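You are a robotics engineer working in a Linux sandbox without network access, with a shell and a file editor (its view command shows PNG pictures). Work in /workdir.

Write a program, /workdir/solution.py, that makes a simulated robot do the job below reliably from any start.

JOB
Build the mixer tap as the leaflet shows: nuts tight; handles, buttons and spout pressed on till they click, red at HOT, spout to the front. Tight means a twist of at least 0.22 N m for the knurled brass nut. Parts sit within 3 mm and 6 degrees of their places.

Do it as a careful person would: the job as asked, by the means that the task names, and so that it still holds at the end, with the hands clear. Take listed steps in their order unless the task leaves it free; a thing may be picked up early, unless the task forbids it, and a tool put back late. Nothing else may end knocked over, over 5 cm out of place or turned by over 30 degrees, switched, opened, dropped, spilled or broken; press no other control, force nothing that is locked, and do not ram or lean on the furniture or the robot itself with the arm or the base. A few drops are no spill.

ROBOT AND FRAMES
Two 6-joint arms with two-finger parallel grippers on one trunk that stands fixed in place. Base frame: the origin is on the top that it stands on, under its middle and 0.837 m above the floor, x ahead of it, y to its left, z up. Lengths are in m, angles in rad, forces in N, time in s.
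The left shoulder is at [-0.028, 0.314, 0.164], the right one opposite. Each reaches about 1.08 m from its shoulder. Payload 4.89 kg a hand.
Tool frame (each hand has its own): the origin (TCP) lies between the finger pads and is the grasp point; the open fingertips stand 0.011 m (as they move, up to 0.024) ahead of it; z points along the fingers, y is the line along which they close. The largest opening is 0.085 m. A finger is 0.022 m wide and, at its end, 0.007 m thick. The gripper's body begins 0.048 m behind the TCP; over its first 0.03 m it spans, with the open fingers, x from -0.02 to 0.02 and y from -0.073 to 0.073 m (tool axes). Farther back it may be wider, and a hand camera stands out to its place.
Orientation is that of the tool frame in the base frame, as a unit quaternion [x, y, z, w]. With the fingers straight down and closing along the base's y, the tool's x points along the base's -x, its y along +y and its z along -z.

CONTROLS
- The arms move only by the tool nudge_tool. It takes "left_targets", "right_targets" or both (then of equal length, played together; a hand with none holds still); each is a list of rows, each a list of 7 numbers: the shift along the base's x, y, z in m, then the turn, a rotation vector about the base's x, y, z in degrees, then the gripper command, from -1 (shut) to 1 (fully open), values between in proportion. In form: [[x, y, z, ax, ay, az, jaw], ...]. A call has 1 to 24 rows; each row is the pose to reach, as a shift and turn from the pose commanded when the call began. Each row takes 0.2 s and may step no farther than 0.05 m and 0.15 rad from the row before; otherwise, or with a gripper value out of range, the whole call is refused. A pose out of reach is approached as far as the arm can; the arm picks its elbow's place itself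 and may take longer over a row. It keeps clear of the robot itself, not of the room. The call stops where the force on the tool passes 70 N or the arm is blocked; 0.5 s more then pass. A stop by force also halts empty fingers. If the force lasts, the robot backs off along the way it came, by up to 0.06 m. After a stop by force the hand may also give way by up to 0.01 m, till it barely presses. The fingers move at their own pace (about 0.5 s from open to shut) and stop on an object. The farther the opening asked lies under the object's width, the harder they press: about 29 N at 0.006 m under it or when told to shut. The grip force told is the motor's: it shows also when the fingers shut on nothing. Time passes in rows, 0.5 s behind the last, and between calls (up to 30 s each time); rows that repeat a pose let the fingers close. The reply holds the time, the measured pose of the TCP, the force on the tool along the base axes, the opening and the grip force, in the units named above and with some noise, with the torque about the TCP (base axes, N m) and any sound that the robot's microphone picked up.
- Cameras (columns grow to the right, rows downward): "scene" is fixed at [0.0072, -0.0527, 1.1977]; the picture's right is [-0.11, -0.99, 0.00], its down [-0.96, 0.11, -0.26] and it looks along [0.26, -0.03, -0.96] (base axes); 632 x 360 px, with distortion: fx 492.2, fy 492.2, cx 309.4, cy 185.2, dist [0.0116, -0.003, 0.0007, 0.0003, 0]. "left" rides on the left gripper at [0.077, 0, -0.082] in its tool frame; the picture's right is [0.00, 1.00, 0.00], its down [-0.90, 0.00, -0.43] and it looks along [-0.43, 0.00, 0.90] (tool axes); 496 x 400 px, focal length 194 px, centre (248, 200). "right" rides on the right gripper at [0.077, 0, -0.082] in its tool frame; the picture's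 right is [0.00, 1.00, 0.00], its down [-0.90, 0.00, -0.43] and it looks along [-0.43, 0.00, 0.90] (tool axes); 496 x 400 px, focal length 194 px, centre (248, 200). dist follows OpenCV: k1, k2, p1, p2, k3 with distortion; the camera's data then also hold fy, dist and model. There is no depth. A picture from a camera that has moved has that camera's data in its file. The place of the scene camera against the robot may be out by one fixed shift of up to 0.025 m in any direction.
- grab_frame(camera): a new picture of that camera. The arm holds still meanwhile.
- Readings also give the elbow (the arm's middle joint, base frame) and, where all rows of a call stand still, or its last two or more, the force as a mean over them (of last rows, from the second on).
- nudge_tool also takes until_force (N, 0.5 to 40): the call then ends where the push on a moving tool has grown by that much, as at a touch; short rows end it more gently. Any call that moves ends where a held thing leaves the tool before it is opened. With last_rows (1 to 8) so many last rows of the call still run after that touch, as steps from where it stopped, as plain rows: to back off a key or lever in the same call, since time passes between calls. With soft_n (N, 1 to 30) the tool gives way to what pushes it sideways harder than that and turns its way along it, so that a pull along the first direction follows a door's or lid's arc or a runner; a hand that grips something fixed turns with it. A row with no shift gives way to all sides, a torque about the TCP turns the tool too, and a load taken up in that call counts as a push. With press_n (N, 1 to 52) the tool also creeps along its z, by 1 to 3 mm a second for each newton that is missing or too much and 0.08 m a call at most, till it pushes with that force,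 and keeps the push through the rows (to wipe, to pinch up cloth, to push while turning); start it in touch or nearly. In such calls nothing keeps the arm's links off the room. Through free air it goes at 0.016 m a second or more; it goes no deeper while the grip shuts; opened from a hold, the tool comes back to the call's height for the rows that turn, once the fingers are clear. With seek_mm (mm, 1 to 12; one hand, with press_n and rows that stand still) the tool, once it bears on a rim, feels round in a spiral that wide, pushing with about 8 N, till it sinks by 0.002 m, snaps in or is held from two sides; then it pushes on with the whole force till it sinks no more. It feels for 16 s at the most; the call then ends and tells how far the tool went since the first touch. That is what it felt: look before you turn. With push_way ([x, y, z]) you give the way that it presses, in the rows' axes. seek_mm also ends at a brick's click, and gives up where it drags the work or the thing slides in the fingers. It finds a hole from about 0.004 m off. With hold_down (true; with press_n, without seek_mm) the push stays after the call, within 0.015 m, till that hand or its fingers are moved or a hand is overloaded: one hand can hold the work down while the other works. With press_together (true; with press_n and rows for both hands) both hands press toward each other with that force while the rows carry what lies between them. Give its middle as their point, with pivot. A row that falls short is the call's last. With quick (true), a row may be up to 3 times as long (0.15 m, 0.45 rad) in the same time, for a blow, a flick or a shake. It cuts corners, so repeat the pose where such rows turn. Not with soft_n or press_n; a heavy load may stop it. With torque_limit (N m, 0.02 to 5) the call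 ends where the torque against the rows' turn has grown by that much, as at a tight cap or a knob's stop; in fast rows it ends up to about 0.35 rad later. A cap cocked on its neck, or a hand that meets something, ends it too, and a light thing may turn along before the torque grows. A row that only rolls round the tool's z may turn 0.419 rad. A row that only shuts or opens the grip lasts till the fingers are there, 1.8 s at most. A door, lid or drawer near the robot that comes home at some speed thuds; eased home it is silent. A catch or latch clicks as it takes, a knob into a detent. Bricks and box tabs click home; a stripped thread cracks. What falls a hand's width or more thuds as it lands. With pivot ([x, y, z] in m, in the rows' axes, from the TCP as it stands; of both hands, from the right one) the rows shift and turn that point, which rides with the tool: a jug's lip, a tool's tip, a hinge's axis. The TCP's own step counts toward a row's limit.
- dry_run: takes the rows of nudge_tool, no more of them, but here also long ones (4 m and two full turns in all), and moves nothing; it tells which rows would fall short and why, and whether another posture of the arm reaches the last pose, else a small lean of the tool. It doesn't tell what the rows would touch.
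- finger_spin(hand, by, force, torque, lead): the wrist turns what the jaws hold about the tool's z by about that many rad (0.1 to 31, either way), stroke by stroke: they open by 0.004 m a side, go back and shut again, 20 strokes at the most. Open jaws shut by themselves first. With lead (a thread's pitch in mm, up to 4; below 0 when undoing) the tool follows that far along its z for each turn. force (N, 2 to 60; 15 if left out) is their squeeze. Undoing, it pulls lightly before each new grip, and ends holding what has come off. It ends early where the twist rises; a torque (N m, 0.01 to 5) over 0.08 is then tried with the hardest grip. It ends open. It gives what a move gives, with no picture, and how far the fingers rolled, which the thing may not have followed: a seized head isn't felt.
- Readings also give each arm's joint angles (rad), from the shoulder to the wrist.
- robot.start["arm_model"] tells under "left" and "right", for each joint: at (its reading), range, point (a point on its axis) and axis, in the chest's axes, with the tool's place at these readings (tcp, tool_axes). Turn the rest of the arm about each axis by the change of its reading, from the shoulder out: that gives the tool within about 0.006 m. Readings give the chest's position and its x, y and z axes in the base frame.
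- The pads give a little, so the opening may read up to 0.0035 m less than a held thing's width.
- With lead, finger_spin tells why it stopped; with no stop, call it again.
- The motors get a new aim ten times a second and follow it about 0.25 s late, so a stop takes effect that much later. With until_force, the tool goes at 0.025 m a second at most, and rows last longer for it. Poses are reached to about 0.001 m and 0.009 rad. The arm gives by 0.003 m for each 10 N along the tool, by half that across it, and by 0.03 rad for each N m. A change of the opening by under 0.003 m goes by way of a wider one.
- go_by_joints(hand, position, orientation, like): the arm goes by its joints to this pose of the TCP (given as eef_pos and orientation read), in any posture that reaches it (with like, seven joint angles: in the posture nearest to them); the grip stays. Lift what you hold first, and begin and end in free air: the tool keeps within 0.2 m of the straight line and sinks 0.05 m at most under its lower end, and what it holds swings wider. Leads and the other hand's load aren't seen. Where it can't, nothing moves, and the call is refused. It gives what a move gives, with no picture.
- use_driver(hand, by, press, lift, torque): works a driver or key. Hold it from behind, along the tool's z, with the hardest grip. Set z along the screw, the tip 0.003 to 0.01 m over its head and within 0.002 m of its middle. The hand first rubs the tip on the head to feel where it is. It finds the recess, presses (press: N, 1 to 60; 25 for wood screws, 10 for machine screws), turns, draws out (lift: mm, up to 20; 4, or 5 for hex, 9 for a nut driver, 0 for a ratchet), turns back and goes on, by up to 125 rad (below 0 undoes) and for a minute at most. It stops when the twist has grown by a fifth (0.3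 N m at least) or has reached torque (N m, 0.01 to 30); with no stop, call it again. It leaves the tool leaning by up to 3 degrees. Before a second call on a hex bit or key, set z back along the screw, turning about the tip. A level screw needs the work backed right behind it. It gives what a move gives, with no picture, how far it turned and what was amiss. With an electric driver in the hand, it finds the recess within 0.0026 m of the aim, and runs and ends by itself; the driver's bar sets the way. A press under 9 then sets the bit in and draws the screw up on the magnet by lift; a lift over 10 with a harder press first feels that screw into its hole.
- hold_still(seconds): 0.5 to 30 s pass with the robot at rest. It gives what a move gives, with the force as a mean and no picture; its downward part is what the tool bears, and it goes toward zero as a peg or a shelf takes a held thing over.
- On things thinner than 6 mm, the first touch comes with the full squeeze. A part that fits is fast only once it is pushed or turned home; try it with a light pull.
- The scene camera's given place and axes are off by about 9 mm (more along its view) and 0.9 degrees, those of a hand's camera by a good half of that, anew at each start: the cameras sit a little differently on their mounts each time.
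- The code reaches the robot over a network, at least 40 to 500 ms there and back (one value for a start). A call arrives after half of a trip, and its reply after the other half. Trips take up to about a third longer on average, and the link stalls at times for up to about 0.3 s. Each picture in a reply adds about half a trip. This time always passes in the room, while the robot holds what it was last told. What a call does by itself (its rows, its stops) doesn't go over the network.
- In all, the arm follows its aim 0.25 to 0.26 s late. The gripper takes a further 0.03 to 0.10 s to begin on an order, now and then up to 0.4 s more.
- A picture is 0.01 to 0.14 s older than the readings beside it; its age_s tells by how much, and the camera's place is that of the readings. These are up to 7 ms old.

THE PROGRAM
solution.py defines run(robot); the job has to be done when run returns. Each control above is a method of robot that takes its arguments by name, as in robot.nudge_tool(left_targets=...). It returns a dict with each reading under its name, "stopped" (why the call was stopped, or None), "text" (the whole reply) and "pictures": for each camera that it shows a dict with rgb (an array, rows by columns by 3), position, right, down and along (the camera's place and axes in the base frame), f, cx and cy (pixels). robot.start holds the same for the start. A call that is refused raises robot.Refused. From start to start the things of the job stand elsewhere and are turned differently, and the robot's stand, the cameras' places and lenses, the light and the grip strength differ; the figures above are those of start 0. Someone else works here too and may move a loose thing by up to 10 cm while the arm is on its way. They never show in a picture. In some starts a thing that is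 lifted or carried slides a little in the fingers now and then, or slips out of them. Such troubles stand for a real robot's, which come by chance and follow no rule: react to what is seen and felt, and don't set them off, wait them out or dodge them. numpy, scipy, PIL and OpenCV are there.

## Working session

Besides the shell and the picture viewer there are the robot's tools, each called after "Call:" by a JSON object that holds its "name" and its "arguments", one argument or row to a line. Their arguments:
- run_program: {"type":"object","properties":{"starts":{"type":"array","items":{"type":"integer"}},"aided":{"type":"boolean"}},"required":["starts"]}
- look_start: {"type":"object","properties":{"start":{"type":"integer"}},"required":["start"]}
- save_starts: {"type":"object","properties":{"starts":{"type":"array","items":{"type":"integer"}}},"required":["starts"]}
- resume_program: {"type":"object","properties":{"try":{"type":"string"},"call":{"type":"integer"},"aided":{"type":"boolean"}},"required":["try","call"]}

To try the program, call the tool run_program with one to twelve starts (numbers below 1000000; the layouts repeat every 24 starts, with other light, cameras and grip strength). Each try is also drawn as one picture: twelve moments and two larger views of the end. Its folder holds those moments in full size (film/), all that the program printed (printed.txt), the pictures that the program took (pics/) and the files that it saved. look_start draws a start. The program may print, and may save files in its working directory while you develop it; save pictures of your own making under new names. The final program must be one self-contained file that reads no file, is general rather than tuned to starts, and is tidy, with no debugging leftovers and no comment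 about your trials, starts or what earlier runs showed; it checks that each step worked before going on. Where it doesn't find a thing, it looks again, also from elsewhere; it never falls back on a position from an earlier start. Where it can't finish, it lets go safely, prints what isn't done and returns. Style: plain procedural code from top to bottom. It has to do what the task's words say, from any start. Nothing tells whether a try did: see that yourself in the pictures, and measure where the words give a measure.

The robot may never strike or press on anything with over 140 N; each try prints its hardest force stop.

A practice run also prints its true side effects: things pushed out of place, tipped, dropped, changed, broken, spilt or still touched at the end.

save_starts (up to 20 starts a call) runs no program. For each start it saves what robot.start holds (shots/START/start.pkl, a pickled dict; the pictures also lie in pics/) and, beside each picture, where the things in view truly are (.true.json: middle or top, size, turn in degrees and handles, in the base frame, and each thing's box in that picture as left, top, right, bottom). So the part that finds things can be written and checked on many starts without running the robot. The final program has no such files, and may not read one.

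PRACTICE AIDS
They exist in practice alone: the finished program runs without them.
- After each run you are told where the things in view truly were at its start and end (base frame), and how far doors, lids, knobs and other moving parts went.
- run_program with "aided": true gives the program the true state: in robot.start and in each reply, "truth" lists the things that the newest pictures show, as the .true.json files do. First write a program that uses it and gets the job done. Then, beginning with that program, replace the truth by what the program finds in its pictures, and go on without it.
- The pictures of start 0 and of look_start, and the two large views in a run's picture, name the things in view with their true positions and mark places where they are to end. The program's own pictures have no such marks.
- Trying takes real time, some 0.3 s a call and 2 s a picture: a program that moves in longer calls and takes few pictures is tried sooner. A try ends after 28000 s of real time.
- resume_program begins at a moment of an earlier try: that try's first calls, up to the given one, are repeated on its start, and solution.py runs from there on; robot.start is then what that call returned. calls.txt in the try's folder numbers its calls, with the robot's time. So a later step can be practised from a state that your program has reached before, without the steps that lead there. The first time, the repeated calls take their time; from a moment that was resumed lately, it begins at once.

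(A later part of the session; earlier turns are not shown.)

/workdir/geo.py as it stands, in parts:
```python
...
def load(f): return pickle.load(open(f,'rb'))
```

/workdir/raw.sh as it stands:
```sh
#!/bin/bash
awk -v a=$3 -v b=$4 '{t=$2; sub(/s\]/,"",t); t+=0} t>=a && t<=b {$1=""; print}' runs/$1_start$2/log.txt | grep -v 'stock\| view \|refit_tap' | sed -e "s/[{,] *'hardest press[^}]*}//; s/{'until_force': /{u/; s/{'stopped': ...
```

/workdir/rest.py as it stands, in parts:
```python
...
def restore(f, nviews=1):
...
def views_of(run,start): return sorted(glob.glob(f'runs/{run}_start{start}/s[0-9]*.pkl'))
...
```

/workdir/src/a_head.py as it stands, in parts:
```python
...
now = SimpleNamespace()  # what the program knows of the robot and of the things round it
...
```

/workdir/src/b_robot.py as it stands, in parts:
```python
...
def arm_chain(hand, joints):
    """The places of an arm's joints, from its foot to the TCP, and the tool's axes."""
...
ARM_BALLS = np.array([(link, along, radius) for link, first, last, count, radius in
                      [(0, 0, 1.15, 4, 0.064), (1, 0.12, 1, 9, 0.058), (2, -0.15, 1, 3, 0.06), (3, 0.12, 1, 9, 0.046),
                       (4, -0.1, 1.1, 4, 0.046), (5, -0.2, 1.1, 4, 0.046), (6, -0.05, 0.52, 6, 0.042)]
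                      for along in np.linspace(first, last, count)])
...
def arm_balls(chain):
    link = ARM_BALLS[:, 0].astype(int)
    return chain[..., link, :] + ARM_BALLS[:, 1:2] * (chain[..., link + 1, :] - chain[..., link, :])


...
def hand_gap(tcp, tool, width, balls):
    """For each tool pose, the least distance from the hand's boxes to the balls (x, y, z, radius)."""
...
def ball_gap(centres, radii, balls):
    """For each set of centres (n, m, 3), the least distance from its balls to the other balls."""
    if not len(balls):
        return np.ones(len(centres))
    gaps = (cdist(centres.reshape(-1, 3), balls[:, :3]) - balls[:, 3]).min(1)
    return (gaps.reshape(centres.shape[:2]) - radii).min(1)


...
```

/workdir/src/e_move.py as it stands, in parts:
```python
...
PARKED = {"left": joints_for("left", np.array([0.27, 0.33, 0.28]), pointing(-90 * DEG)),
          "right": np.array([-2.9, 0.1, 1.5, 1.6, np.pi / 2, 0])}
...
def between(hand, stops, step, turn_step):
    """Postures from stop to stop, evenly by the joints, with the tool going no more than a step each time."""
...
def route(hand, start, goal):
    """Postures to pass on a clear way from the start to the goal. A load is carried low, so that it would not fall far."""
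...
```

View /workdir/runs/038_start488/film.png

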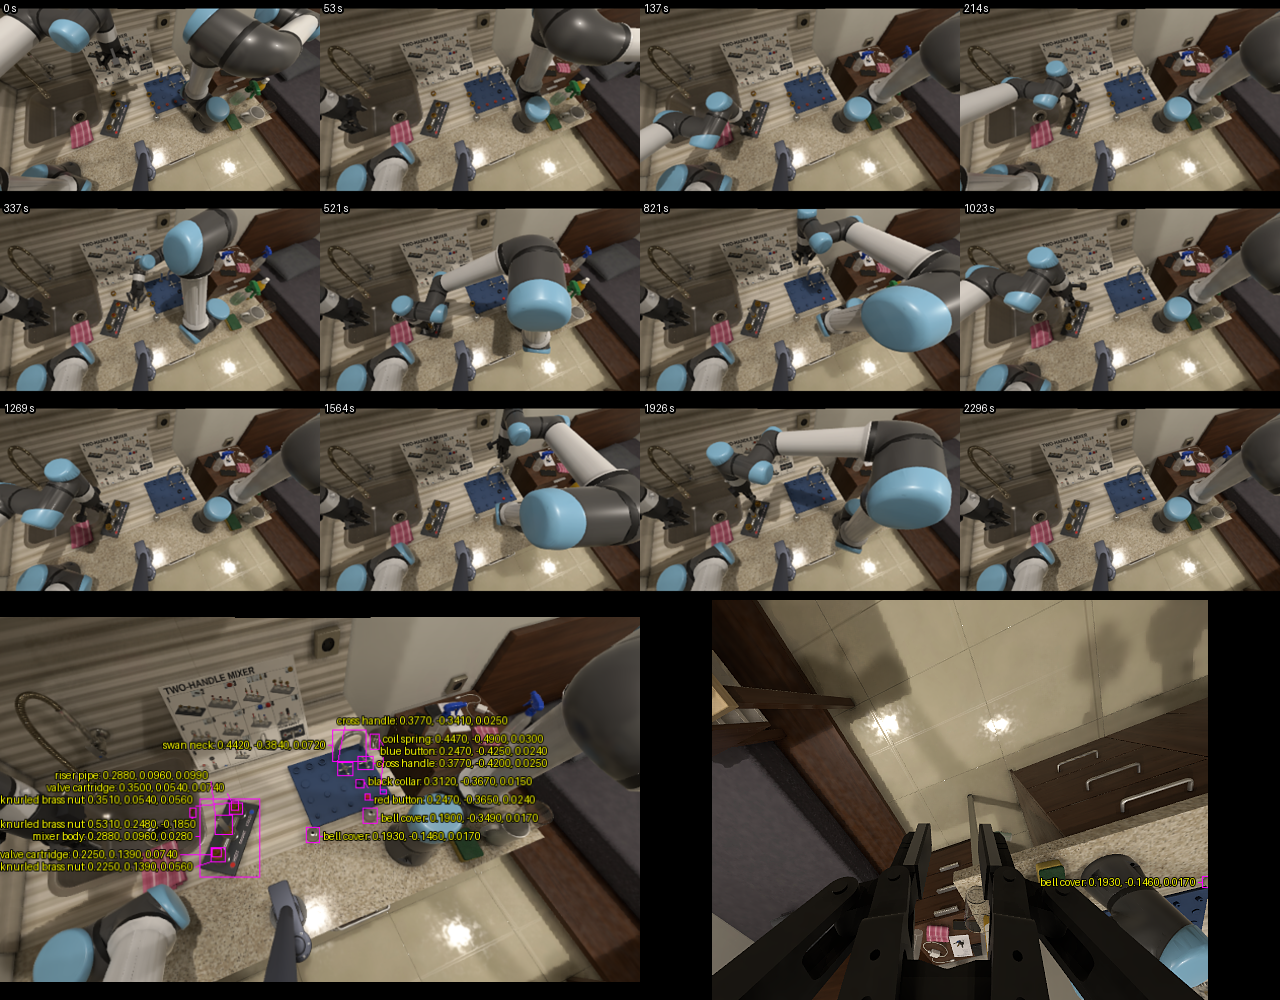

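```bash
cd /workdir; ./raw.sh 038 488 719 800 150 | cut -c1-170; ./raw.sh 038 488 800 1030 150 | grep ' R .*-[6-9][0-9][0-9]\.' | cut -c1-100;  cat src/j_grip.py
```

```text
719s] colour 0.82 score 0.75 nut
719s] shows_seated True nut 1 score 0.75 dz -1.2 col 0.82
719s] PLACED nut TRUTH-est [0.5 0.3 0. ] tilt 0 yaw 86.0
719s] ===== nut 2
719s] plan nut R lean 25 [3.5 0. ] open 49 tilt 0 [468.2 69.9 0. ] world 25 25 seat
737s] R 1 [349.4 54.5 145.4] F [0.3 0.1 -0.6] w 0.0491
741s] R 14 [472.3 65.5 109. ] F [0.8 0.6 0.8] w 0.0491
742s] colour 0.80 score 0.69 nut
742s] closer [0.2 0.4 0. ] TRUTH-est [-0.6 -0.3 -0.5] tilt 0 yaw -39.0
743s] R 1 [472.1 65.4 108.9] F [1.2 0.1 1.1] w 0.0491
747s] R 18 {u5} [472.2 64.8 37.1] F [0.4 -0.1 0.2] w 0.0491
748s] R 3 {u5} [471.4 64.4 27.6] F [-0.3 0.3 -0.9] w 0.0491
749s] R 2 [471.8 64.4 27.8] F [1.1 -0.3 -0.2] w 0.0491
750s] R 2 [471. 64.8 28.8] F [-0.5 -0.1 0.8] w 0.0491
751s] R 2 [471.7 64. 28.8] F [-1.0 -0.9 0.1] w 0.0491
752s] R 2 [471.7 64. 28.8] F [0.0 -0.1 -0.6] w 0.0491
754s] R 2 [471.8 64.1 28.8] F [-0.5 0.2 -0.6] w 0.0355
755s] R 5 [472.5 64.3 47.8] F [0.3 0.1 -0.1] w 0.0355
755s] load [5.8 0. 29.1] [-0.4223 -0. -0.9065] w 35.5
756s] R 1 [472.5 64.3 56.3] F [-0.7 0.2 -0.4] w 0.0355
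760s] R 12 [341.9 149.2 184.6] F [-0.2 -0.2 -1.6] w 0.0 {'stopped': 'stopped in row 10 (right hand): the held thing L the tool; the commanded pose is 
760s] TROUBLE a part slipped out of the fingers
761s] R 2 [342.9 148.8 184. ] F [0.4 0.6 -0.1] w 0.03
761s] LOOK ROUND [341.9 149.2 0. ]
762s] R 4 [369.4 119.4 149.7] F [-0.9 1.3 0.9] w 0.03
770s] R 24 [256.3 29.2 283.6] F [1.1 -0.3 -1.2] w 0.03
771s] R 6 [373.1 176.2 150.2] F [-0.1 -1.4 1.1] w 0.03
777s] R 19 [102.7 -142.2 267.4] F [0.4 -0.1 -0.2] w 0.03
782s] R 20 [174.2 -27.4 287.1] F [-0.2 -0.1 0.0] w 0.03
784s] R 8 [316.1 176.8 149.9] F [-0.2 0.6 -0.1] w 0.03
789s] R 14 [310.2 124.6 149.8] F [1.4 -0.6 0.5] w 0.03
790s] found 4 []
790s] nearest (('cover' 193 -145 17 0) 'TRUTH-est [-0.5 -0.6 0. ] tilt 0 yaw -111.0')
790s] SURVEY
798s] R 18 [471.9 -304.4 229.2] F [0.6 -0.7 0.5] w 0.03
842s] R 21 [60.3 -869.6 317.9] F [-0.8 -1.0 -0.3] w 0.03
846s] R 14 [-427.3 -678.8 333.6] F [-0.2 -0.1 -0.4] w 0.03
926s] R 20 [241.2 -694. 293.7] F [-0.4 0.0 -0.3] w 0.03
966s] R 24 [265.1 -836.1 305. ] F [-0.7 -0.5 1.0] w 0.03
970s] R 19 [-427.7 -677.8 332.3] F [-0.1 -1.0 0.5] w 0.03


# ---------------------------------------------------------------- choosing a grip

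# For each kind (mm): its width in the fingers, how near to its foot they may come, and the top of the band that they can hold.
GRIPS = {kind: np.array(measures) * MM for kind, measures in {
    "seal": (18, 1.5, 3.5), "cartridge": (17.8, 12.5, 26), "riser": (15, 55, 100), "nut": (35.4, 3, 15), "cover": (44, 5, 19),
    "handle": (37, 9, 22), "hub": (18, 0, 9), "red button": (17.6, 2.5, 9), "blue button": (17.6, 2.5, 9), "spring": (24, 30, 60),
    "collar": (28, 2.5, 10), "spout": (16, 52, 85)}.items()}
ENOUGH_ROOM, LEAST_ROOM, RELEASE, MOST_LEAN = 0.005, 0.002, 0.009, 62 * DEG
# The tilts (degrees) at which a part may be let go, with their drawbacks: it stands, drops onto its foot, or lies ready to be stood up.
LAYINGS = {"cartridge": [(0, 0), (14, 0.001)], "riser": [(0, 0)], "spring": [(0, 0)], "spout": [], "handle": [(0, 0), (16, 0.001), (62, 0.01), (78, 0.011)]}
SQUAT_LAYINGS = [(0, 0), (15, 0.0005), (32, 0.0015), (78, 0.01), (93, 0.011)]


def hold_for(part):
    """What the fingers take hold of: the part, or the hub of a handle that lies upside down."""
    return "hub" if part.kind == "handle" and tilt_of(part.axes) > 100 * DEG else part.kind


def grip_poses(hold, lean, ahead, rise, step=15):
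    """Tool poses in a part's frame, from each side that it allows; the fingertips' middle is ahead of its axis by so much."""
    width, low, _ = GRIPS[hold]
    between_arms = range(45, 360, 90)
    sides = np.array({"handle": between_arms, "hub": between_arms, "spout": (0, 180, 90, 270)}.get(hold, range(0, 360, step))) * DEG
    tools = pointing(sides, lean)
    tips = heading(sides) * ahead * np.sign(lean) + UP * (low + rise + PAD_HALF_WIDTH * abs(np.sin(lean)))
    return tips - tools[..., 2] * tip_reach(width), tools


def grips_for(part, deep=False):
    """The ways to hold a part as (drawback, lean, ahead, rise), best first; if deep, also those that reach past its foot.

    The drawback counts against the room round the hand.
    """
    width, low, top = GRIPS[hold_for(part)]
    axis, tilt, grips = np.arange(low, top, 0.2 * MM)[:, None] * UP, tilt_of(part.axes), []
    leans = np.array([0, 7, 15, 25, 35, 45, 60, 75, 90, 105, 120, 135, 180]) * DEG
    for lean, ahead, rise in itertools.product([*leans, *-leans[1:-1]], np.array([0, 3.5, 7] + [-3.5] * deep) * MM,
                                               np.array([0, 3, 12] + [-3, -6, -9] * deep) * MM):
        tcps, tools = grip_poses(hold_for(part), lean, ahead, rise)
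        on_pad = (axis - tcps[0]) @ tools[0]
        held = ((abs(on_pad[:, 0]) < PAD_HALF_WIDTH) & (on_pad[:, 2] < tip_reach(width))).sum() * 0.2 * MM / min(top - low, 0.012)
        slant = abs(abs(lean) - tilt)
        if held > 0.5 and (lean or not ahead) and slant < MOST_LEAN and (part.kind != "cartridge" or abs(lean) < 91 * DEG):
            awkward = 0.003 * slant ** (2 if tilt > 1 else 1) + 0.006 * abs(lean) * (hold_for(part) == "handle") + 0.0003 * (lean < 0)
            grips.append((awkward + 0.003 * (1 - min(held, 1)) + 0.05 * (abs(ahead) + abs(rise)), lean, ahead, rise))
    return sorted(grips)


def room_for(hand, joints, width, parts):
    """For each posture, the room round the hand and the arm; -1 where it meets the robot."""
    return np.where(robot_gap(hand, joints, width, PARKED[other(hand)]) > 0, np.min(scene_gaps(hand, joints, width, parts), 0), -1)


def obstacles(parts, handled):
    """These things; those being handled are known best, so the hand may come nearer to them."""
    shrunk = [thing(part.kind, part.origin, part.axes) for part in handled]
    for part in shrunk:
        part.shape = SimpleNamespace(**{**vars(part.shape), "balls": part.shape.balls - [0, 0, 0, 0.003]})
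    return [part for part in parts if not any(part is each for each in handled)] + shrunk


def approaches(hand, part, poses, width, parts, height=0.08):
    """These grips on a part, each with the arm's posture and the least room on the way straight down from this much higher."""
    axes = frame_about(part.axes[:, 2]) if is_round(part) else part.axes
    tcps, tools, rises = part.origin + poses[0] @ axes.T, axes @ poses[1], np.array([0, 0.01, 0.025, *np.linspace(0.045, height, 3)])
    joints = joints_for(hand, tcps[:, None] + rises[:, None] * UP, np.repeat(tools[:, None], len(rises), 1))
    fair = (abs(np.diff(joints, axis=1)) < 0.6).all((1, 2)) & (tools[:, 2, 2] < np.where(tcps[:, 2] > 0.17, 0.05, -0.45))
    rooms = np.where(fair & (abs(tools[:, 2, 1]) < (0.18 if is_round(part) else 0.55)), 2 * ENOUGH_ROOM, -1.0)
    for k in range(len(rises)):
        clear = rooms > LEAST_ROOM
        if clear.any():
            rooms[clear] = np.minimum(rooms[clear], room_for(hand, joints[clear, k], width, parts))
    return SimpleNamespace(tcps=tcps, tools=tools, rolls=np.nan_to_num(joints[:, 0, 5]), joints=np.nan_to_num(joints[:, 0]),
                           rooms=np.where(rooms > LEAST_ROOM, rooms, -1))


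def stack_under(place):
    return [part for part in now.tap[1:] if length(level(part.origin - place)) < 0.02]


def top_over(place):
    """The height of what stands at a place."""
    return max([place[2]] + [part.origin[2] + part.shape.height for part in stack_under(place)])


def holds(part, deep=False):
    """Each way to hold a part with each hand and opening, as (drawback, hand, opening, grip)."""
    width = GRIPS[hold_for(part)][0]
    return [(drawback + 0.0005 * (hand != now.busy) + 0.0015 * (spare < 0.01), hand, width + spare, tuple(grip))
            for drawback, *grip in grips_for(part, deep) for hand in (now.busy, other(now.busy)) for spare in (0.014, 0.008)]


def ways_to_take(part, hand, opening, grip):
    """The approaches to a part in this grip; the room counts for less where one like it has failed."""
    ways = approaches(hand, part, grip_poses(hold_for(part), *grip), opening, obstacles(things(), [part]))
    for tcp, tool in now.failed:
        alike = (length(ways.tcps - tcp) < 0.012) & (dot(ways.tools, tool).sum(1) > 2.8)
        ways.rooms[alike] = np.minimum(ways.rooms[alike], ENOUGH_ROOM) - 0.004
    return ways


def ways_to_seat(hand, poses, seat, parts):
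    drop = max(0.08, top_over(seat.origin) + 0.03 - seat.origin[2])
    return approaches(hand, shifted(seat, 0.002 * UP), poses, GRIPS[seat.kind][0] + RELEASE, obstacles(parts, stack_under(seat.origin)), drop)


def plan_fitting(part, seat):
    """The hand, opening and tool poses with the most room for taking a part up and putting it on its seat; None if there are none."""
    best, least = None, -0.1
    for drawback, hand, opening, grip in holds(part):
        drawback += 0.02 * max(abs(grip[0]) - MOST_LEAN, 0)
        if ENOUGH_ROOM - drawback <= least or abs(grip[0]) > (91 * DEG if part.kind == "spout" else MOST_LEAN):
            continue
        takes = ways_to_take(part, hand, opening, grip)
        if takes.rooms.max() - drawback <= least:
            continue
        puts = ways_to_seat(hand, grip_poses(part.kind, *grip), seat, without(things(), part))
        rooms = np.minimum(takes.rooms[:, None], puts.rooms)
        if part.kind == "spout":
            rooms = np.where(np.eye(4), rooms - [0, 0.0005, 0.003, 0.003], -1)
        rolls = abs(takes.rolls[:, None] - puts.rolls) + abs(takes.rolls[:, None] - joints_of(hand)[5])
        merits = 5 * np.minimum(rooms, ENOUGH_ROOM) + takes.rooms[:, None] + puts.rooms - 0.0005 * rolls
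        i, j = np.unravel_index(merits.argmax(), merits.shape)
        if min(rooms[i, j], ENOUGH_ROOM) - drawback > least:
            least = min(rooms[i, j], ENOUGH_ROOM) - drawback
            best = SimpleNamespace(part=part, hand=hand, opening=opening, grip=grip, merit=least, tcp=takes.tcps[i], tool=takes.tools[i],
                                   last_tool=puts.tools[j], to_seat=True)
    return best


def free_spots(part):
    """Clear, flat places between the tray and the tap or on the tray, the roomier and nearer first."""
    corners = now.tray.origin + (now.tray.shape.slab * [[1, 1, 0], [-1, 1, 0], [-1, -1, 0], [1, -1, 0]]) @ now.tray.axes.T
    hull = cv2.convexHull(np.float32([*corners, now.tap[0].origin])[:, :2].copy())
    spots = np.array([cell for cell in CELLS[::4, ::4].reshape(-1, 3) if cv2.pointPolygonTest(hull, tuple(cell[:2]), True) > 0.02])
    balls = balls_of(without(things(), part))
    gaps = cdist(spots[:, :2], balls[:, :2]) - balls[:, 3]
    merits = np.minimum(gaps.min(1), 0.045) + 0.3 * np.minimum(gaps[:, balls[:, 2] > 0.02].min(1), 0.1) - 0.03 * length(spots - part.origin)
    merits[(gaps.min(1) < 0.024) | on_slab(now.tap[0], spots) | (room_gap(spots + 0.1 * UP) < 0.08)] = -1
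    chosen = []
    for k in np.argsort(-merits):
        if merits[k] > -1 and len(chosen) < 4 and all(length(level(spots[k] - spot)) > 0.05 for spot in chosen):
            chosen.append(spots[k] + ground_height(spots[k]) * UP)
    return chosen


def opening_to_lay(load, width):
    """How wide the fingers open to let go of a load that may topple; a handle's arms must fall past them."""
    return max(width + 0.014, 0.056 * (load.kind == "handle"))


def ways_to_lay(hand, load, width, lean, spot, parts):
    """The approaches, one for each heading, that put a load's middle on a spot with the tool at this lean; and how far it then drops."""
    tools, balls = pointing(np.arange(24) * 15 * DEG, lean), balls_of([load])
    bottom, tips = (balls[:, :3] @ tools[0, 2] - balls[:, 3]).min(), (hand_corners(width) @ tools[0, 2]).min()
    height = -min(bottom, tips - 0.002)
    ways = approaches(hand, thing(load.kind, spot), (height * UP - level(tools @ middle_of(load)), tools), opening_to_lay(load, width), parts)
    cramped = ball_gap(carried(ways.tcps, tools, balls[:, :3]), balls[:, 3], balls_near(parts, spot[None], 0.12)) < 0.008
    ways.rooms[cramped], ways.drop = -1, height + bottom
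    return ways


def room_to_stand_up(lying, spot, parts):
    """For parts that lie on a spot with their tops toward these headings, whether a hand can come at them from that side."""
    tools = pointing(lying, -50 * DEG)
    poses = 0.012 * UP - tools[..., 2] * 0.024, tools
    return np.any([approaches(hand, thing("seal", spot), poses, 0.05, parts).rooms > 0 for hand in HANDS], 0)


def plan_relay(part):
    """A move that stands an awkward part on a free spot, or else lays it there so that it can be stood up next; None if there is none."""
    tilt, spots, parts, width = tilt_of(part.axes), free_spots(part), without(things(), part), GRIPS[hold_for(part)][0]
    layings = [(end * DEG, cost) for end, cost in LAYINGS.get(part.kind, SQUAT_LAYINGS) if end == 0 or end * DEG < tilt - 0.25 * (end > 45)]
    layings += [(tilt, 0.02)] * bool(tilt > 0.7)
    options = [(drawback + cost + 0.003 * (abs(grip[0]) - end) ** 2, np.copysign(1, grip[0]) * (abs(grip[0]) - end), end, hand, opening, grip)
               for drawback, hand, opening, grip in holds(part, bool(part.shape.height < 0.04)) for end, cost in layings]
    best, least, known = None, -0.1, {}
    for drawback, lean, end, hand, opening, grip in sorted(options):
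        if ENOUGH_ROOM - drawback <= least or abs(lean) > MOST_LEAN:
            continue
        if (hand, opening, grip) not in known:
            known[hand, opening, grip] = ways_to_take(part, hand, opening, grip)
        takes = known[hand, opening, grip]
        i = (takes.rooms - 0.0002 * abs(takes.rolls - joints_of(hand)[5])).argmax()
        load = shifted(part, -takes.tools[i].T @ takes.tcps[i], takes.tools[i].T)
        for spot in spots:
            if min(takes.rooms[i], ENOUGH_ROOM) - drawback > least:
                puts = ways_to_lay(hand, load, width, lean, spot, parts)
                if 0.7 < end < 2 and puts.rooms.max() > 0:
                    puts.rooms[~room_to_stand_up(bearing(puts.tools @ load.axes[:, 2]), spot, parts)] = -1
                j = (puts.rooms - 0.0005 * abs(puts.rolls - takes.rolls[i])).argmax()
                merit = min(takes.rooms[i], puts.rooms[j], ENOUGH_ROOM) - drawback - 0.2 * puts.drop
                if merit > least:
                    least, best = merit + 0.0005, SimpleNamespace(part=part, hand=hand, opening=opening, grip=grip, to_seat=False,
                                                                  tcp=takes.tcps[i], tool=takes.tools[i], last_tcp=puts.tcps[j], last_tool=puts.tools[j])
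    return best


def plan_dragging(part):
    """For a part that the fingers can't get round: a hand's pose with the shut fingertips on it, and a shift that frees it."""
    balls, parts, shifts = balls_of([part]), without(things(), part), ring(0.04, 0, 16)
    tops = balls[:, :3] + balls[:, 3:] * UP
    tops = tops[tops[:, 2] > tops[:, 2].max() - 0.005]
    top = tops.mean(0) if is_round(part) else tops[length(level(tops - middle_of(part))).argmin()]
    around = balls_of(parts)
    around = around[around[:, 2] > balls[:, 2].min() + 0.002]
    gaps = np.array([ball_gap(balls[:, :3] + share * shifts[:, None], balls[:, 3], around) for share in (0.15, 0.5, 1)]).T
    merits = np.minimum(gaps, [0.003, 0.005, 0.04]) @ [5, 3, 1] - 0.2 * length(top + shifts - (now.tray.origin + now.tap[0].origin) / 2)
    for shift, lean, hand in itertools.product(shifts[np.argsort(-merits)[:8]], np.array([0, 15, -15]) * DEG, (now.busy, other(now.busy))):
        tools = pointing(np.arange(24) * 15 * DEG, lean)
        poses = PAD_HALF_WIDTH * abs(np.sin(lean)) * UP - tools[..., 2] * tip_reach(0), tools
        ways = [approaches(hand, thing("seal", top + share * shift), poses, 0, parts) for share in (0, 0.5, 1)]
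        rooms = np.min([way.rooms for way in ways], 0)
        best = (rooms - 0.0005 * abs(ways[0].rolls - joints_of(hand)[5])).argmax()
        if rooms[best] > 0:
            return SimpleNamespace(part=part, hand=hand, tcp=ways[0].tcps[best], tool=tools[best], shift=shift)
    return None


def plan_turning(nut):
    """The hand and the tool poses round a nut's foot, clockwise, of the longest stroke that there is room for."""
    best, most, parts = None, 0, obstacles(things(), stack_under(nut.origin)[:1] + [nut])
    for lean, hand in itertools.product(np.array([0, 27, 35, -27, -35]) * DEG, (now.busy, other(now.busy))):
        ease = 1 - 0.3 * abs(lean) - 0.1 * (hand != now.busy)
        if 11 * ease > most:
            tcps, tools = grip_poses("nut", lean, 0.004, 0, step=10)
            ways = approaches(hand, nut, (tcps[::-1], tools[::-1]), GRIPS["nut"][0] + RELEASE, parts, top_over(nut.origin) - 0.03)
            roomy = ways.rooms > 0.0035
            onward = roomy & np.roll(roomy, -1) & (abs(np.roll(ways.joints, -1, 0) - ways.joints) < 0.45).all(1)
            counts = np.array([np.append(np.roll(onward, -first), False).argmin() for first in range(36)])
            first, count = counts.argmax(), counts.max()
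            if count >= 4 and min(count, 11) * ease > most:
                stroke = (first + max(count - 12, 0) // 2 + np.arange(min(count, 12) + 1)) % 36
                most, best = min(count, 11) * ease, (hand, ways.tcps[stroke] - nut.origin, ways.tools[stroke])
    if not best:
        raise Trouble("there is no room to turn the nut")
    return best
```

```bash
cd /workdir; cat > t70.py <<'E'
import cv2,numpy as np,pickle
ims=[]
for k in (0,8,10,14,18,20,5,7):
    im=cv2.imread(f'shots/{k}/pics/000_right.png'); S=pickle.load(open(f'shots/{k}/start.pkl','rb')); print(k,S['right_eef_pos'],S['right_orientation'],S['left_eef_pos'])
    im=cv2.resize(im,(372,300)); cv2.putText(im,str(k),(5,20),0,0.7,(0,255,255),2); ims.append(im)
f=cv2.imread('runs/038_start488/film.png')
c=[cv2.resize(f[y:y+100,x:x+124],(372,300),interpolation=cv2.INTER_CUBIC) for x,y in ((190,40),(190,235),(510,235),(1150,440))]
cv2.imwrite('v/a.png',np.vstack([np.hstack(ims[:4]),np.hstack(ims[4:]),np.hstack(c)]))
E
python3 t70.py
```

```text
0 [0.2072, -0.9204, 0.2611] [0.0, 1.0, 0.0, 0.0] [0.4658, -0.0916, 0.3086]
8 [0.3252, -0.7635, 0.2731] [0.0, 1.0, -0.001, 0.0] [0.5603, 0.0312, 0.2286]
10 [0.3066, -0.7692, 0.2599] [0.0, 1.0, 0.0, 0.0] [0.4746, -0.0046, 0.2547]
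14 [0.2072, -0.9192, 0.3376] [0.0, 1.0, 0.0, 0.0] [0.4737, -0.0312, 0.2786]
18 [0.2073, -0.9192, 0.296] [0.0, 1.0, 0.0, 0.0] [0.5599, -0.0367, 0.3173]
20 [0.2079, -0.9142, 0.2783] [0.0, 1.0, 0.0, 0.0] [0.4711, -0.0575, 0.2287]
5 [0.2878, -0.7651, 0.3349] [0.0, 1.0, 0.001, -0.001] [0.3861, -0.0423, 0.302]
7 [0.3714, -0.4206, 0.3489] [0.0, 1.0, 0.0, 0.0] [0.4744, -0.0194, 0.2583]
```

View /workdir/v/a.png

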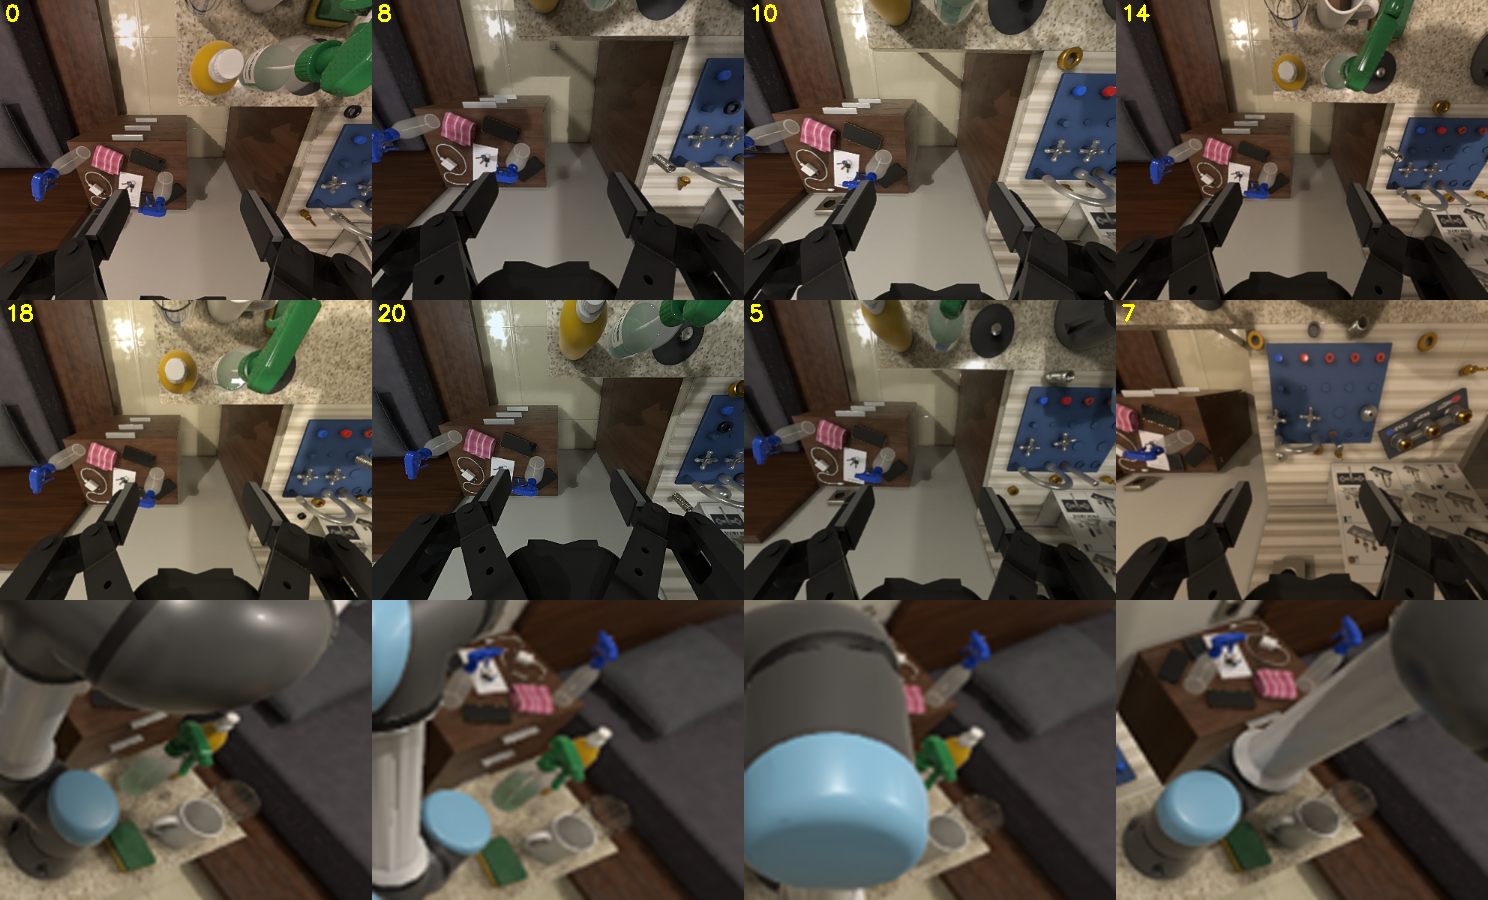

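```bash
cd /workdir; cat > t70.py <<'E'
from rest import *
fs=views_of('038',488)
bottle=np.array([(0.092,-0.678,z,0.037) for z in np.arange(0.03,0.15,0.02)]+[(0.092-0.02*k,-0.678+0.008*k,0.215,0.02) for k in range(-1,4)]+[(0.092,-0.77,z,0.03) for z in (0.05,0.1,0.16)])
prev=None; n=0
for f in fs:
    p=pickle.load(open(f,'rb')); q=np.delete(p['read']['right_joint angles'],2); t=p['read']['clock']
    if prev is not None and abs(q-prev).max()>0.1 and t>760:
        restore(f); now.busy='right'; now.reading=dict(now.reading); now.reading['left_joint angles']=np.insert(PARKED['left'],2,0)
        try: stops=route('right',prev,q)
        except Exception as e: print(t,e); prev=q; continue
        P=between('right',stops,0.02,0.06); ch,tool=arm_chain('right',P)
        g1=hand_gap(ch[:,-1],tool,0.085,bottle); g2=ball_gap(arm_balls(ch)[:,4:],ARM_BALLS[4:,2],bottle)
        if g1.min()<0.029 or g2.min()<0.02: print(round(t),len(stops),'hand %.3f'%g1.min(),np.round(ch[g1.argmin(),-1],3),'arm %.3f'%g2.min(),np.round(P[g2.argmin()],2))
    prev=q
    if t>1700: break
E
timeout 500 python3 t70.py; cat src/f_cam.py | sed -n 1,200p | grep -n "def look_over" -A22; grep -n "LOOKOUTS" src/*.py
```

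```text
1512 5 hand -0.002 [ 0.   -0.67  0.2 ] arm 0.035 [-2.9   0.1   1.5   1.6   1.57 -2.5 ]
1516 5 hand -0.023 [ 0.1  -0.64  0.2 ] arm 0.040 [-2.19 -0.75  2.4   1.66  1.57  2.33]
1520 5 hand -0.023 [ 0.12 -0.63  0.2 ] arm 0.040 [-2.07 -0.7   2.39  1.69  1.57  2.23]
1535 5 hand 0.000 [ 0.07 -0.67  0.2 ] arm 0.040 [-2.07 -0.7   2.39  1.69  1.57  2.23]
src/h_find.py:6:LOOKOUTS = {"right": [(0.31, -0.54, 0.21, -170, 0), (0.37, -0.43, 0.22, -100, 0), (0.48, -0.38, 0.22, -45, -5), (0.47, -0.54, 0.22, 15, -10),
src/h_find.py:37:    for lookout in LOOKOUTS[hand]:
```

```bash
cd /workdir; ./raw.sh 038 488 800 2300 200 | grep -E 'thud|heard|stopped|F \[-?[0-9]{2}|F \[-?[3-9]|F \[[-0-9.]+ -?[3-9]|snap' | cut -c1-200 | head; grep -n thud runs/038_start488/log.txt | cut -c1-250;  cat src/h_find.py
```

```text
1526s] R 18 [320.7 -634. 236.4] F [0.5 -0.7 -0.9] w 0.03 thud
518:[421 760s]    . nudge right 12  [341.9 149.2 184.6] F [-0.2, -0.2, -1.6] w 0.0   {'stopped': 'stopped in row 10 (right hand): the held thing left the tool; the commanded pose is now the measured one', 'heard': 'thud'}
885:[844 1526s]    . nudge right 18  [ 320.7 -634.   236.4] F [0.5, -0.7, -0.9] w 0.03   {'heard': 'thud'}


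# ---------------------------------------------------------------- finding things

# Poses of each hand for looking over the whole top: x, y, z, yaw and lean (degrees).
LOOKOUTS = {"right": [(0.31, -0.54, 0.21, -170, 0), (0.37, -0.43, 0.22, -100, 0), (0.48, -0.38, 0.22, -45, -5), (0.47, -0.54, 0.22, 15, -10),
                      (0.36, -0.53, 0.22, 70, -10), (0.42, -0.26, 0.22, 0, 0), (0.43, -0.12, 0.23, 45, 10), (0.33, -0.04, 0.21, 100, -15),
                      (0.27, -0.12, 0.2, 170, 25), (0.3, -0.28, 0.21, 160, 0)],
            "left": [(0.28, 0.06, 0.21, 30, -15), (0.43, 0.03, 0.23, -20, 10), (0.4, -0.16, 0.22, -60, 0), (0.26, -0.3, 0.2, -90, 10),
                     (0.27, -0.2, 0.2, -160, 0), (0.25, 0.02, 0.2, -175, 25), (0.32, -0.05, 0.21, -110, -15)]}


CELLS = np.array([[(x, y, 0.0) for y in np.arange(-0.72, 0.27, 0.003)] for x in np.arange(-0.07, 0.68, 0.003)])

# Colours against the counter's (brightness, red over green, green over blue) and how far they stray.
BRASS, CHROME = ((-0.7, 0.35, 1.35), (0.9, 0.25, 0.5)), ((-0.4, -0.05, -0.05), (0.9, 0.3, 0.45))
COLOURS = {"seal": ((-0.6, 1.13, 0.33), (0.9, 0.25, 0.25)), "red button": ((-0.6, 1.8, -0.05), (0.9, 0.35, 0.25)),
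           "blue button": ((-0.4, -0.72, -1.15), (0.9, 0.28, 0.3)), "nut": BRASS, "cartridge": BRASS,
           "collar": ((-1.3, -0.03, -0.08), (0.6, 0.2, 0.3)), "tray": ((-0.5, -0.37, -0.58), (0.7, 0.15, 0.2)),
           "plate": ((-0.75, -0.08, -0.15), (0.5, 0.12, 0.15)), "red dot": ((-0.5, 1.5, 0), (0.8, 0.45, 0.3))}

# How each kind of part may rest, likeliest first: its tilt and the step between the headings to try (degrees).
RESTS = {"seal": [(0, 360), (90, 36)], "red button": [(0, 360), (180, 360), (90, 30)], "blue button": [(0, 360), (180, 360), (90, 30)],
         "nut": [(0, 360), (25, 45), (180, 360), (90, 30)], "cartridge": [(0, 360), (101.5, 15), (77.5, 15)],
         "collar": [(0, 360), (25, 45), (90, 36)], "riser": [(0, 360), (93, 8)], "spout": [(0, 10), (92, 10), (-92, 10)],
         "handle": [(0, 52), (49.5, 15), (153, 15)], "spring": [(0, 360), (90, 24)], "cover": [(0, 360), (20, 45), (180, 360), (105, 30)]}
HOLE_SHADE = 0.33
ON_PEDESTALS, REVERSIBLE = ("seal", "red button", "blue button"), ("seal", "collar", "spring")
LEAST_LIKENESS = {"seal": (0.6, 0.4), "red button": (0.6, 0.3), "blue button": (0.5, 0.25), "nut": (0.58, 0.3), "cartridge": (0.45, 0.35),
                  "collar": (0.55, 0.25), "riser": (0.46, 0.35), "spout": (0.45, 0.5), "handle": (0.39, 0.6), "spring": (0.44, 0.65),
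                  "cover": (0.42, 0.7)}  # of a part's edges and of its colour


def look_over(hand):
    """Views of the whole top; each later round takes them from a little elsewhere."""
    views = []
    for lookout in LOOKOUTS[hand]:
        *tcp, yaw, lean = lookout + now.chance.uniform(-1, 1, 5) * [0.02, 0.02, 0.015, 20, 5] * bool(now.tint)
        views += views_from(hand, np.array(tcp), pointing(yaw * DEG, lean * DEG))
    return views


def likeness(view, colours, kind):
    mean, stray = np.float32(COLOURS.get(kind, CHROME))
    return np.exp(-0.5 * (((colours - now.tint[view.hand] - mean) / stray) ** 2).sum(-1))


def worth(view, points):
    """How much a view tells about these places."""
    return in_sight(view, points, 0.003) * np.clip(1 - (length(points - view.place) / 0.6) ** 2, 0, 1)


def cell_worth(view):
    if view.cells is None:
        view.cells = cv2.resize(worth(view, CELLS[::4, ::4] + 0.015 * UP), CELLS.shape[1::-1])
    return view.cells


def best_views(views, place, count=6):
    worths = [worth(view, place[None])[0] for view in views]
    return [views[k] for k in np.argsort(worths)[::-1][:count] if worths[k] > 0]


def counter_tint(views):
    return np.median(np.vstack([sample(view.planes, project(view, CELLS))[(cell_worth(view) > 0.5) & (abs(CELLS[..., 0] - 0.28) < 0.22)]
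                                for view in views]), 0)


def colour_map(views, kind, height):
    """For each cell, how much of this colour the views see at that height over it."""
    total = sum(cell_worth(view) * likeness(view, sample(view.planes, project(view, CELLS + height * UP)), kind) for view in views)
    return total / (sum(cell_worth(view) for view in views) + 0.15)


def at_cells(image, points):
    return sample(image.astype(np.float32), (points[..., 1::-1] - CELLS[0, 0, 1::-1]) / 0.003)


def peaks(image, count, apart=0.02):
    rows, columns = np.nonzero((image == maximum_filter(image, int(apart / 0.003) * 2 + 1)) & (image > 0))
    order = np.argsort(-image[rows, columns])[:count]
    return list(zip(rows[order], columns[order]))


def find_leaflet(points):
    """The block behind the leaflet's face, from the points matched on it."""
    face = points[(points[:, 0] > 0.42) & (points[:, 2] > 0.012)]
    feet = face[:, 0] - face[:, 2] * np.tan(LEAFLET_LEAN)
    if len(face) < 20:
        return now.leaflet
    foot = feet[(abs(feet[:, None] - feet) < 0.003).sum(1).argmax()]
    low, high = np.percentile(face[abs(feet - foot) < 0.004, 1], [1, 99])
    return leaflet_block(np.array([foot, (low + high) / 2, 0]), 2 * LEAFLET_WIDTH - min(high - low + 0.03, LEAFLET_WIDTH))


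def find_tray(views):
    blue = cv2.morphologyEx(np.uint8(colour_map(views, "tray", 0.01) > 0.35), cv2.MORPH_OPEN, np.ones((3, 3)))
    count, labels, sizes, _ = cv2.connectedComponentsWithStats(blue)
    if count < 2:
        raise Trouble("the tray is not to be seen")
    centre, (wide, long), angle = cv2.minAreaRect(np.float32(CELLS[labels == 1 + sizes[1:, 4].argmax()][:, :2]))
    tray = thing("tray", [*centre, 0], turn(UP * wrap((angle + 90 * (wide > long)) * DEG, np.pi)))
    (tray,), score = fit(views, [tray], [EX, EY], [UP], blurs=(4, 2, 1))
    if score < 0.3:
        raise Trouble("the tray is not to be seen")
    return tray


def body_at(centre, axes):
    return [thing("plate", centre, axes)] + [thing("socket", centre + axes[:, 0] * k * SOCKET_SPACING, axes) for k in (-1, 0, 1)]


def find_body(views):
    """The plate, its x from HOT to COLD, and the three sockets; found by the plate's dark face and its two dots."""
    red, blue, dark = (colour_map(views, kind, 0.013) for kind in ("red dot", "blue button", "plate"))
    face = np.array([(x, y, 0) for x in np.linspace(-0.11, 0.11, 12) for y in (-0.05, 0.046)])
    spins = turn(np.arange(0, 360, 1.5)[:, None] * DEG * UP)
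    guesses = []
    for cell in peaks(cv2.GaussianBlur(red, (0, 0), 1.5), 40):
        centres = CELLS[cell] - spins @ RED_DOT
        scores = at_cells(dark, carried(centres, spins, face)).mean(1) * at_cells(blue, carried(centres, spins, ring(0.004, 0, 5) + BLUE_DOT)).mean(1)
        guesses.append((scores.max() * min(red[cell], 0.15), centres[scores.argmax()], spins[scores.argmax()]))
    score, centre, axes = max(guesses, key=lambda guess: guess[0], default=(0, None, None))
    if score > 0.002:
        body, score = fit(best_views(views, centre, 8), body_at(centre, axes), [EX, EY], [UP], blurs=(3, 1.5, 1, 0.7))
    if score < 0.3:
        raise Trouble("the mixer body is not to be seen")
    return body


def on_slab(slab, points):
    return (abs((points - slab.origin) @ slab.axes)[..., :2] < slab.shape.slab[:2]).all(-1)


def ground_height(points):
    return np.maximum(*(on_slab(slab, points) * slab.shape.slab[2] for slab in (now.tray, now.tap[0])))


def support_height(kind, points):
    """The height at which a part of this kind stands at these places."""
    pedestals = now.tray.origin + PEDESTALS * MM @ now.tray.axes.T
    raised = (length(level(points[..., None, :] - pedestals)).min(-1) < 0.012) & (kind in ON_PEDESTALS)
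    return np.where(raised, pedestals[0, 2], ground_height(points))


def edge_maps(view):
    """For twelve directions, how much clearer than usual thereabouts an edge lies at or beside each pixel."""
    if view.edges is None:
        uu, uv, vv = dot(view.du, view.du), dot(view.du, view.dv), dot(view.dv, view.dv)
        maps = []
        for c, s, _ in np.float32(ring(1, 0, 24)[:12]):
            across = np.maximum(c * c * uu + 2 * c * s * uv + s * s * vv, 0)
            edge = np.maximum(np.sqrt(across) - 1.5 * np.sqrt(np.maximum(uu + vv - across, 0)), 0)
            maps.append(cv2.dilate(edge / (edge + 0.05), np.ones((3, 3))))
        view.edges = np.int8(100 * (np.array(maps) - 0.6 * cv2.GaussianBlur(np.mean(maps, 0), (0, 0), 4)))
    return view.edges


def edge_map(views, part, where, heights):
    """For the cells where it may be, how well the part's outline lies on edges with its middle over the cell."""
    total, weight = np.zeros(where.shape), np.full(where.shape, 0.3)
    rows, columns = np.nonzero(where)
    tiles = rows // 40 * 100 + columns // 40
    for tile in np.unique(tiles):
        cells = rows[tiles == tile], columns[tiles == tile]
        places = CELLS[cells] + heights[cells][:, None] * UP
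        centre = places.mean(0)
        for view in sorted(views, key=lambda view: -cell_worth(view)[cells].mean())[:5]:
            points, normals = outline(view, [shifted(part, centre - level(middle_of(part)))], rough=True)
            pick = np.linspace(0, len(points) - 1, min(len(points), 48)).astype(int)
            local = np.float32((points[pick] - centre) @ view.axes) + np.float32((places - view.place) @ view.axes)[:, None]
            u, v = (np.rint(view.centre[k] + view.f * local[..., k] / np.maximum(local[..., 2], 0.01)).astype(int) for k in (0, 1))
            maps, bins = edge_maps(view), np.rint(bearing(normals[pick]) / np.pi * 12).astype(int) % 12
            total[cells] += cell_worth(view)[cells] * maps[bins, np.clip(v, 0, maps.shape[1] - 1), np.clip(u, 0, maps.shape[2] - 1)].mean(1)
            weight[cells] += cell_worth(view)[cells]
    return total / weight / 100


def resting(kind, tilt, yaw):
    """A part at rest on the counter with this tilt; a tilted handle leans on two of its arms."""
    axes = turn(UP * yaw) @ turn(EX * tilt) @ turn(UP * np.pi / 4 * (kind == "handle"))
    balls = balls_of([thing(kind, np.zeros(3), axes)])
    return thing(kind, -UP * (balls[:, 2] - balls[:, 3]).min(), axes)


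def colour_match(views, part):
    points = balls_of([part])[:, :3]
    if is_round(part):
        points += 0.25 * (middle_of(part) - points)
    seen = [likeness(view, sample(view.planes, project(view, points)[None])[0], part.kind)[in_sight(view, points)] for view in views]
    return np.concatenate(seen + [[0]]).mean()


def is_round(part):
    return not part.shape.rods


def rests_upended(part):
    return (180, 360) in RESTS[part.kind]


def shows_hole(views, button):
    """Whether the hole in a button's foot shows on its top, darker than the rim."""
    top = middle_of(button) + 0.005 * UP
    shades = [sample(view.planes, project(view, top + np.array([ring(0.0025, 0, 12), ring(0.0064, 0, 12)])))[..., 0].mean(1)
              for view in views if in_sight(view, top + ring(0.007, 0, 6)).all()]
    return bool(shades) and np.mean(np.diff(shades)) > HOLE_SHADE


def right_way_up(views, part, others, blurs):
    """A part that lies flat, fitted the way up that the views speak for, and how well it fits."""
    hinges = [UP] * (not is_round(part))
    fits = [fit(views, [guess], [EX, EY], hinges, others, blurs) for guess in [part] + [upended(part)] * rests_upended(part)]
    if part.shape is BUTTON:
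        other_way = shows_hole(views, fits[0][0][0]) == (part.axes[2, 2] > 0)
    else:
        other_way = fits[-1][1] > fits[0][1] + 0.022
    (part,), score = fits[-1 if other_way else 0]
    return part, score


def measure(views, part, others, blurs=(2, 1.5, 1, 0.7)):
    """A loose part's pose by the views and how well that fits them; at rest on its support where that fits as well."""
    spins, choices = [] if is_round(part) else [part.axes[:, 2]], []
    if 45 * DEG < tilt_of(part.axes) < 160 * DEG:
        (part,), score = fit(views, [part], [EX, EY], [UP], others, (3, *blurs))
        choices.append((score, part))
    (free,), score = fit(views, [part], [EX, EY, UP], [*part.axes.T[:2], *spins], others, blurs)
    choices.append((score - 0.04, upended(free) if part.kind in REVERSIBLE and free.axes[2, 2] < 0 else free))
    if max(abs(part.axes[2, 2]), abs(free.axes[2, 2])) > np.cos(20 * DEG):
        axes = turn(UP * bearing(free.axes[:, 0])) if spins else np.eye(3)
        origin = level(middle_of(free) - axes @ part.shape.middle)
        upright = thing(part.kind, origin + support_height(part.kind, origin) * UP, axes)
        choices.append(right_way_up(views, upright, others, blurs[-3:])[::-1])
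    score, part = max(choices, key=lambda choice: choice[0])
    return part, score


def overlap(part, others):
    """Whether the part would reach into any of the others."""
    points = balls_of([part])[:, :3]
    points = np.vstack([points, (points + middle_of(part)) / 2])
    return any(inside(other.shape, (points - other.origin) @ other.axes, 0.0015).mean() > 0.04
               or other.kind == part.kind and length(middle_of(other) - middle_of(part)) < 0.016 for other in others)


def sureness(views, part, score):
    """Over 1 where the edges and the colour speak for the part and it can be where it seems to be."""
    edges, colour = LEAST_LIKENESS[part.kind]
    balls, dots = balls_of([part]), now.tap[0].origin + np.array([RED_DOT, BLUE_DOT]) @ now.tap[0].axes.T
    clearances = balls[:, 2] - balls[:, 3] - ground_height(balls[:, :3])
    if np.percentile(clearances, 2) < -0.0045 or part.kind in ON_PEDESTALS and length(level(dots - middle_of(part))).min() < 0.008:
        return 0.0
    floats = clearances.min() > 0.0035 and ball_gap(balls[None, :, :3], balls[:, 3], balls_of(things()))[0] > 0.006
    mirages = sum(each.kind == part.kind and length(middle_of(each) - middle_of(part)) < 0.015 for each in now.mirages)
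    remote = max(min(length(level(middle_of(part) - slab.origin)) for slab in (now.tray, now.tap[0])) - 0.25, 0)
    odds = 0.6 ** floats * 0.85 ** mirages * 0.95 ** (tilt_of(part.axes) > 125 * DEG) * (1 - 0.7 * remote)
    return odds * score / edges * min(1, colour_match(views, part) / colour) ** 2


def candidates(views, kind, count, where, tilt, yaws):
    """Likely poses of parts that rest with this tilt and one of these headings, each with its sureness."""
    heights = support_height(kind, CELLS)
    poses = [resting(kind, tilt * DEG, yaw) for yaw in yaws]
    maps, found = np.array([edge_map(views, pose, where, heights) for pose in poses]), []
    guesses = [(poses[maps[:, cell[0], cell[1]].argmax()], cell) for cell in peaks(maps.max(0), count + 12, 0.015)]
    guesses = [shifted(pose, CELLS[cell] + heights[cell] * UP - level(middle_of(pose))) for pose, cell in guesses]
    guesses = [guess for guess in guesses if not overlap(guess, things())
               and colour_match(best_views(views, middle_of(guess)), guess) > 0.5 * LEAST_LIKENESS[kind][1]]
    for guess in guesses[:count + 2]:
        near = best_views(views, middle_of(guess))
        part, score = measure(near, guess, things())
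        found.append((sureness(near, part, score), part))
    return found


def find_parts(views, kind, count, where):
    """What may be parts of this kind in these cells, each with its sureness, the surest first; the search ends with so many sure ones."""
    if kind in COLOURS:
        where = where & (maximum_filter(np.max([colour_map(views, kind, height) for height in (0.008, 0.017, 0.026)], 0), 5) > 0.3)
    searches = [(where, tilt, np.arange(0, 360, step) * DEG) for tilt, step in RESTS[kind]]
    if kind in ("riser", "spout", "handle"):
        yaws = {"riser": [0], "spout": range(0, 360, 90), "handle": range(0, 90, 15)}[kind]
        searches.insert(0, (where & on_slab(now.tray, CELLS), 0, bearing(now.tray.axes[:, 0]) + np.array(yaws) * DEG))
    found, doubtful = [], where
    for cells, tilt, yaws in searches:
        found += candidates(views, kind, count, cells & doubtful, tilt, yaws)
        chosen = []
        for sure, part in sorted(found, key=lambda pair: -pair[0]):
            if sure > 0.7 and not overlap(part, things() + [part for _, part in chosen]):
                chosen.append((sure, part))
        if len(chosen) >= count and chosen[count - 1][0] > 1.1:
            doubtful = np.any([(length(level(CELLS - middle_of(part))) < 0.025) & (sure < 1.3) for sure, part in chosen[:count]], 0)
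        if not doubtful.any():
            break
    return chosen
```

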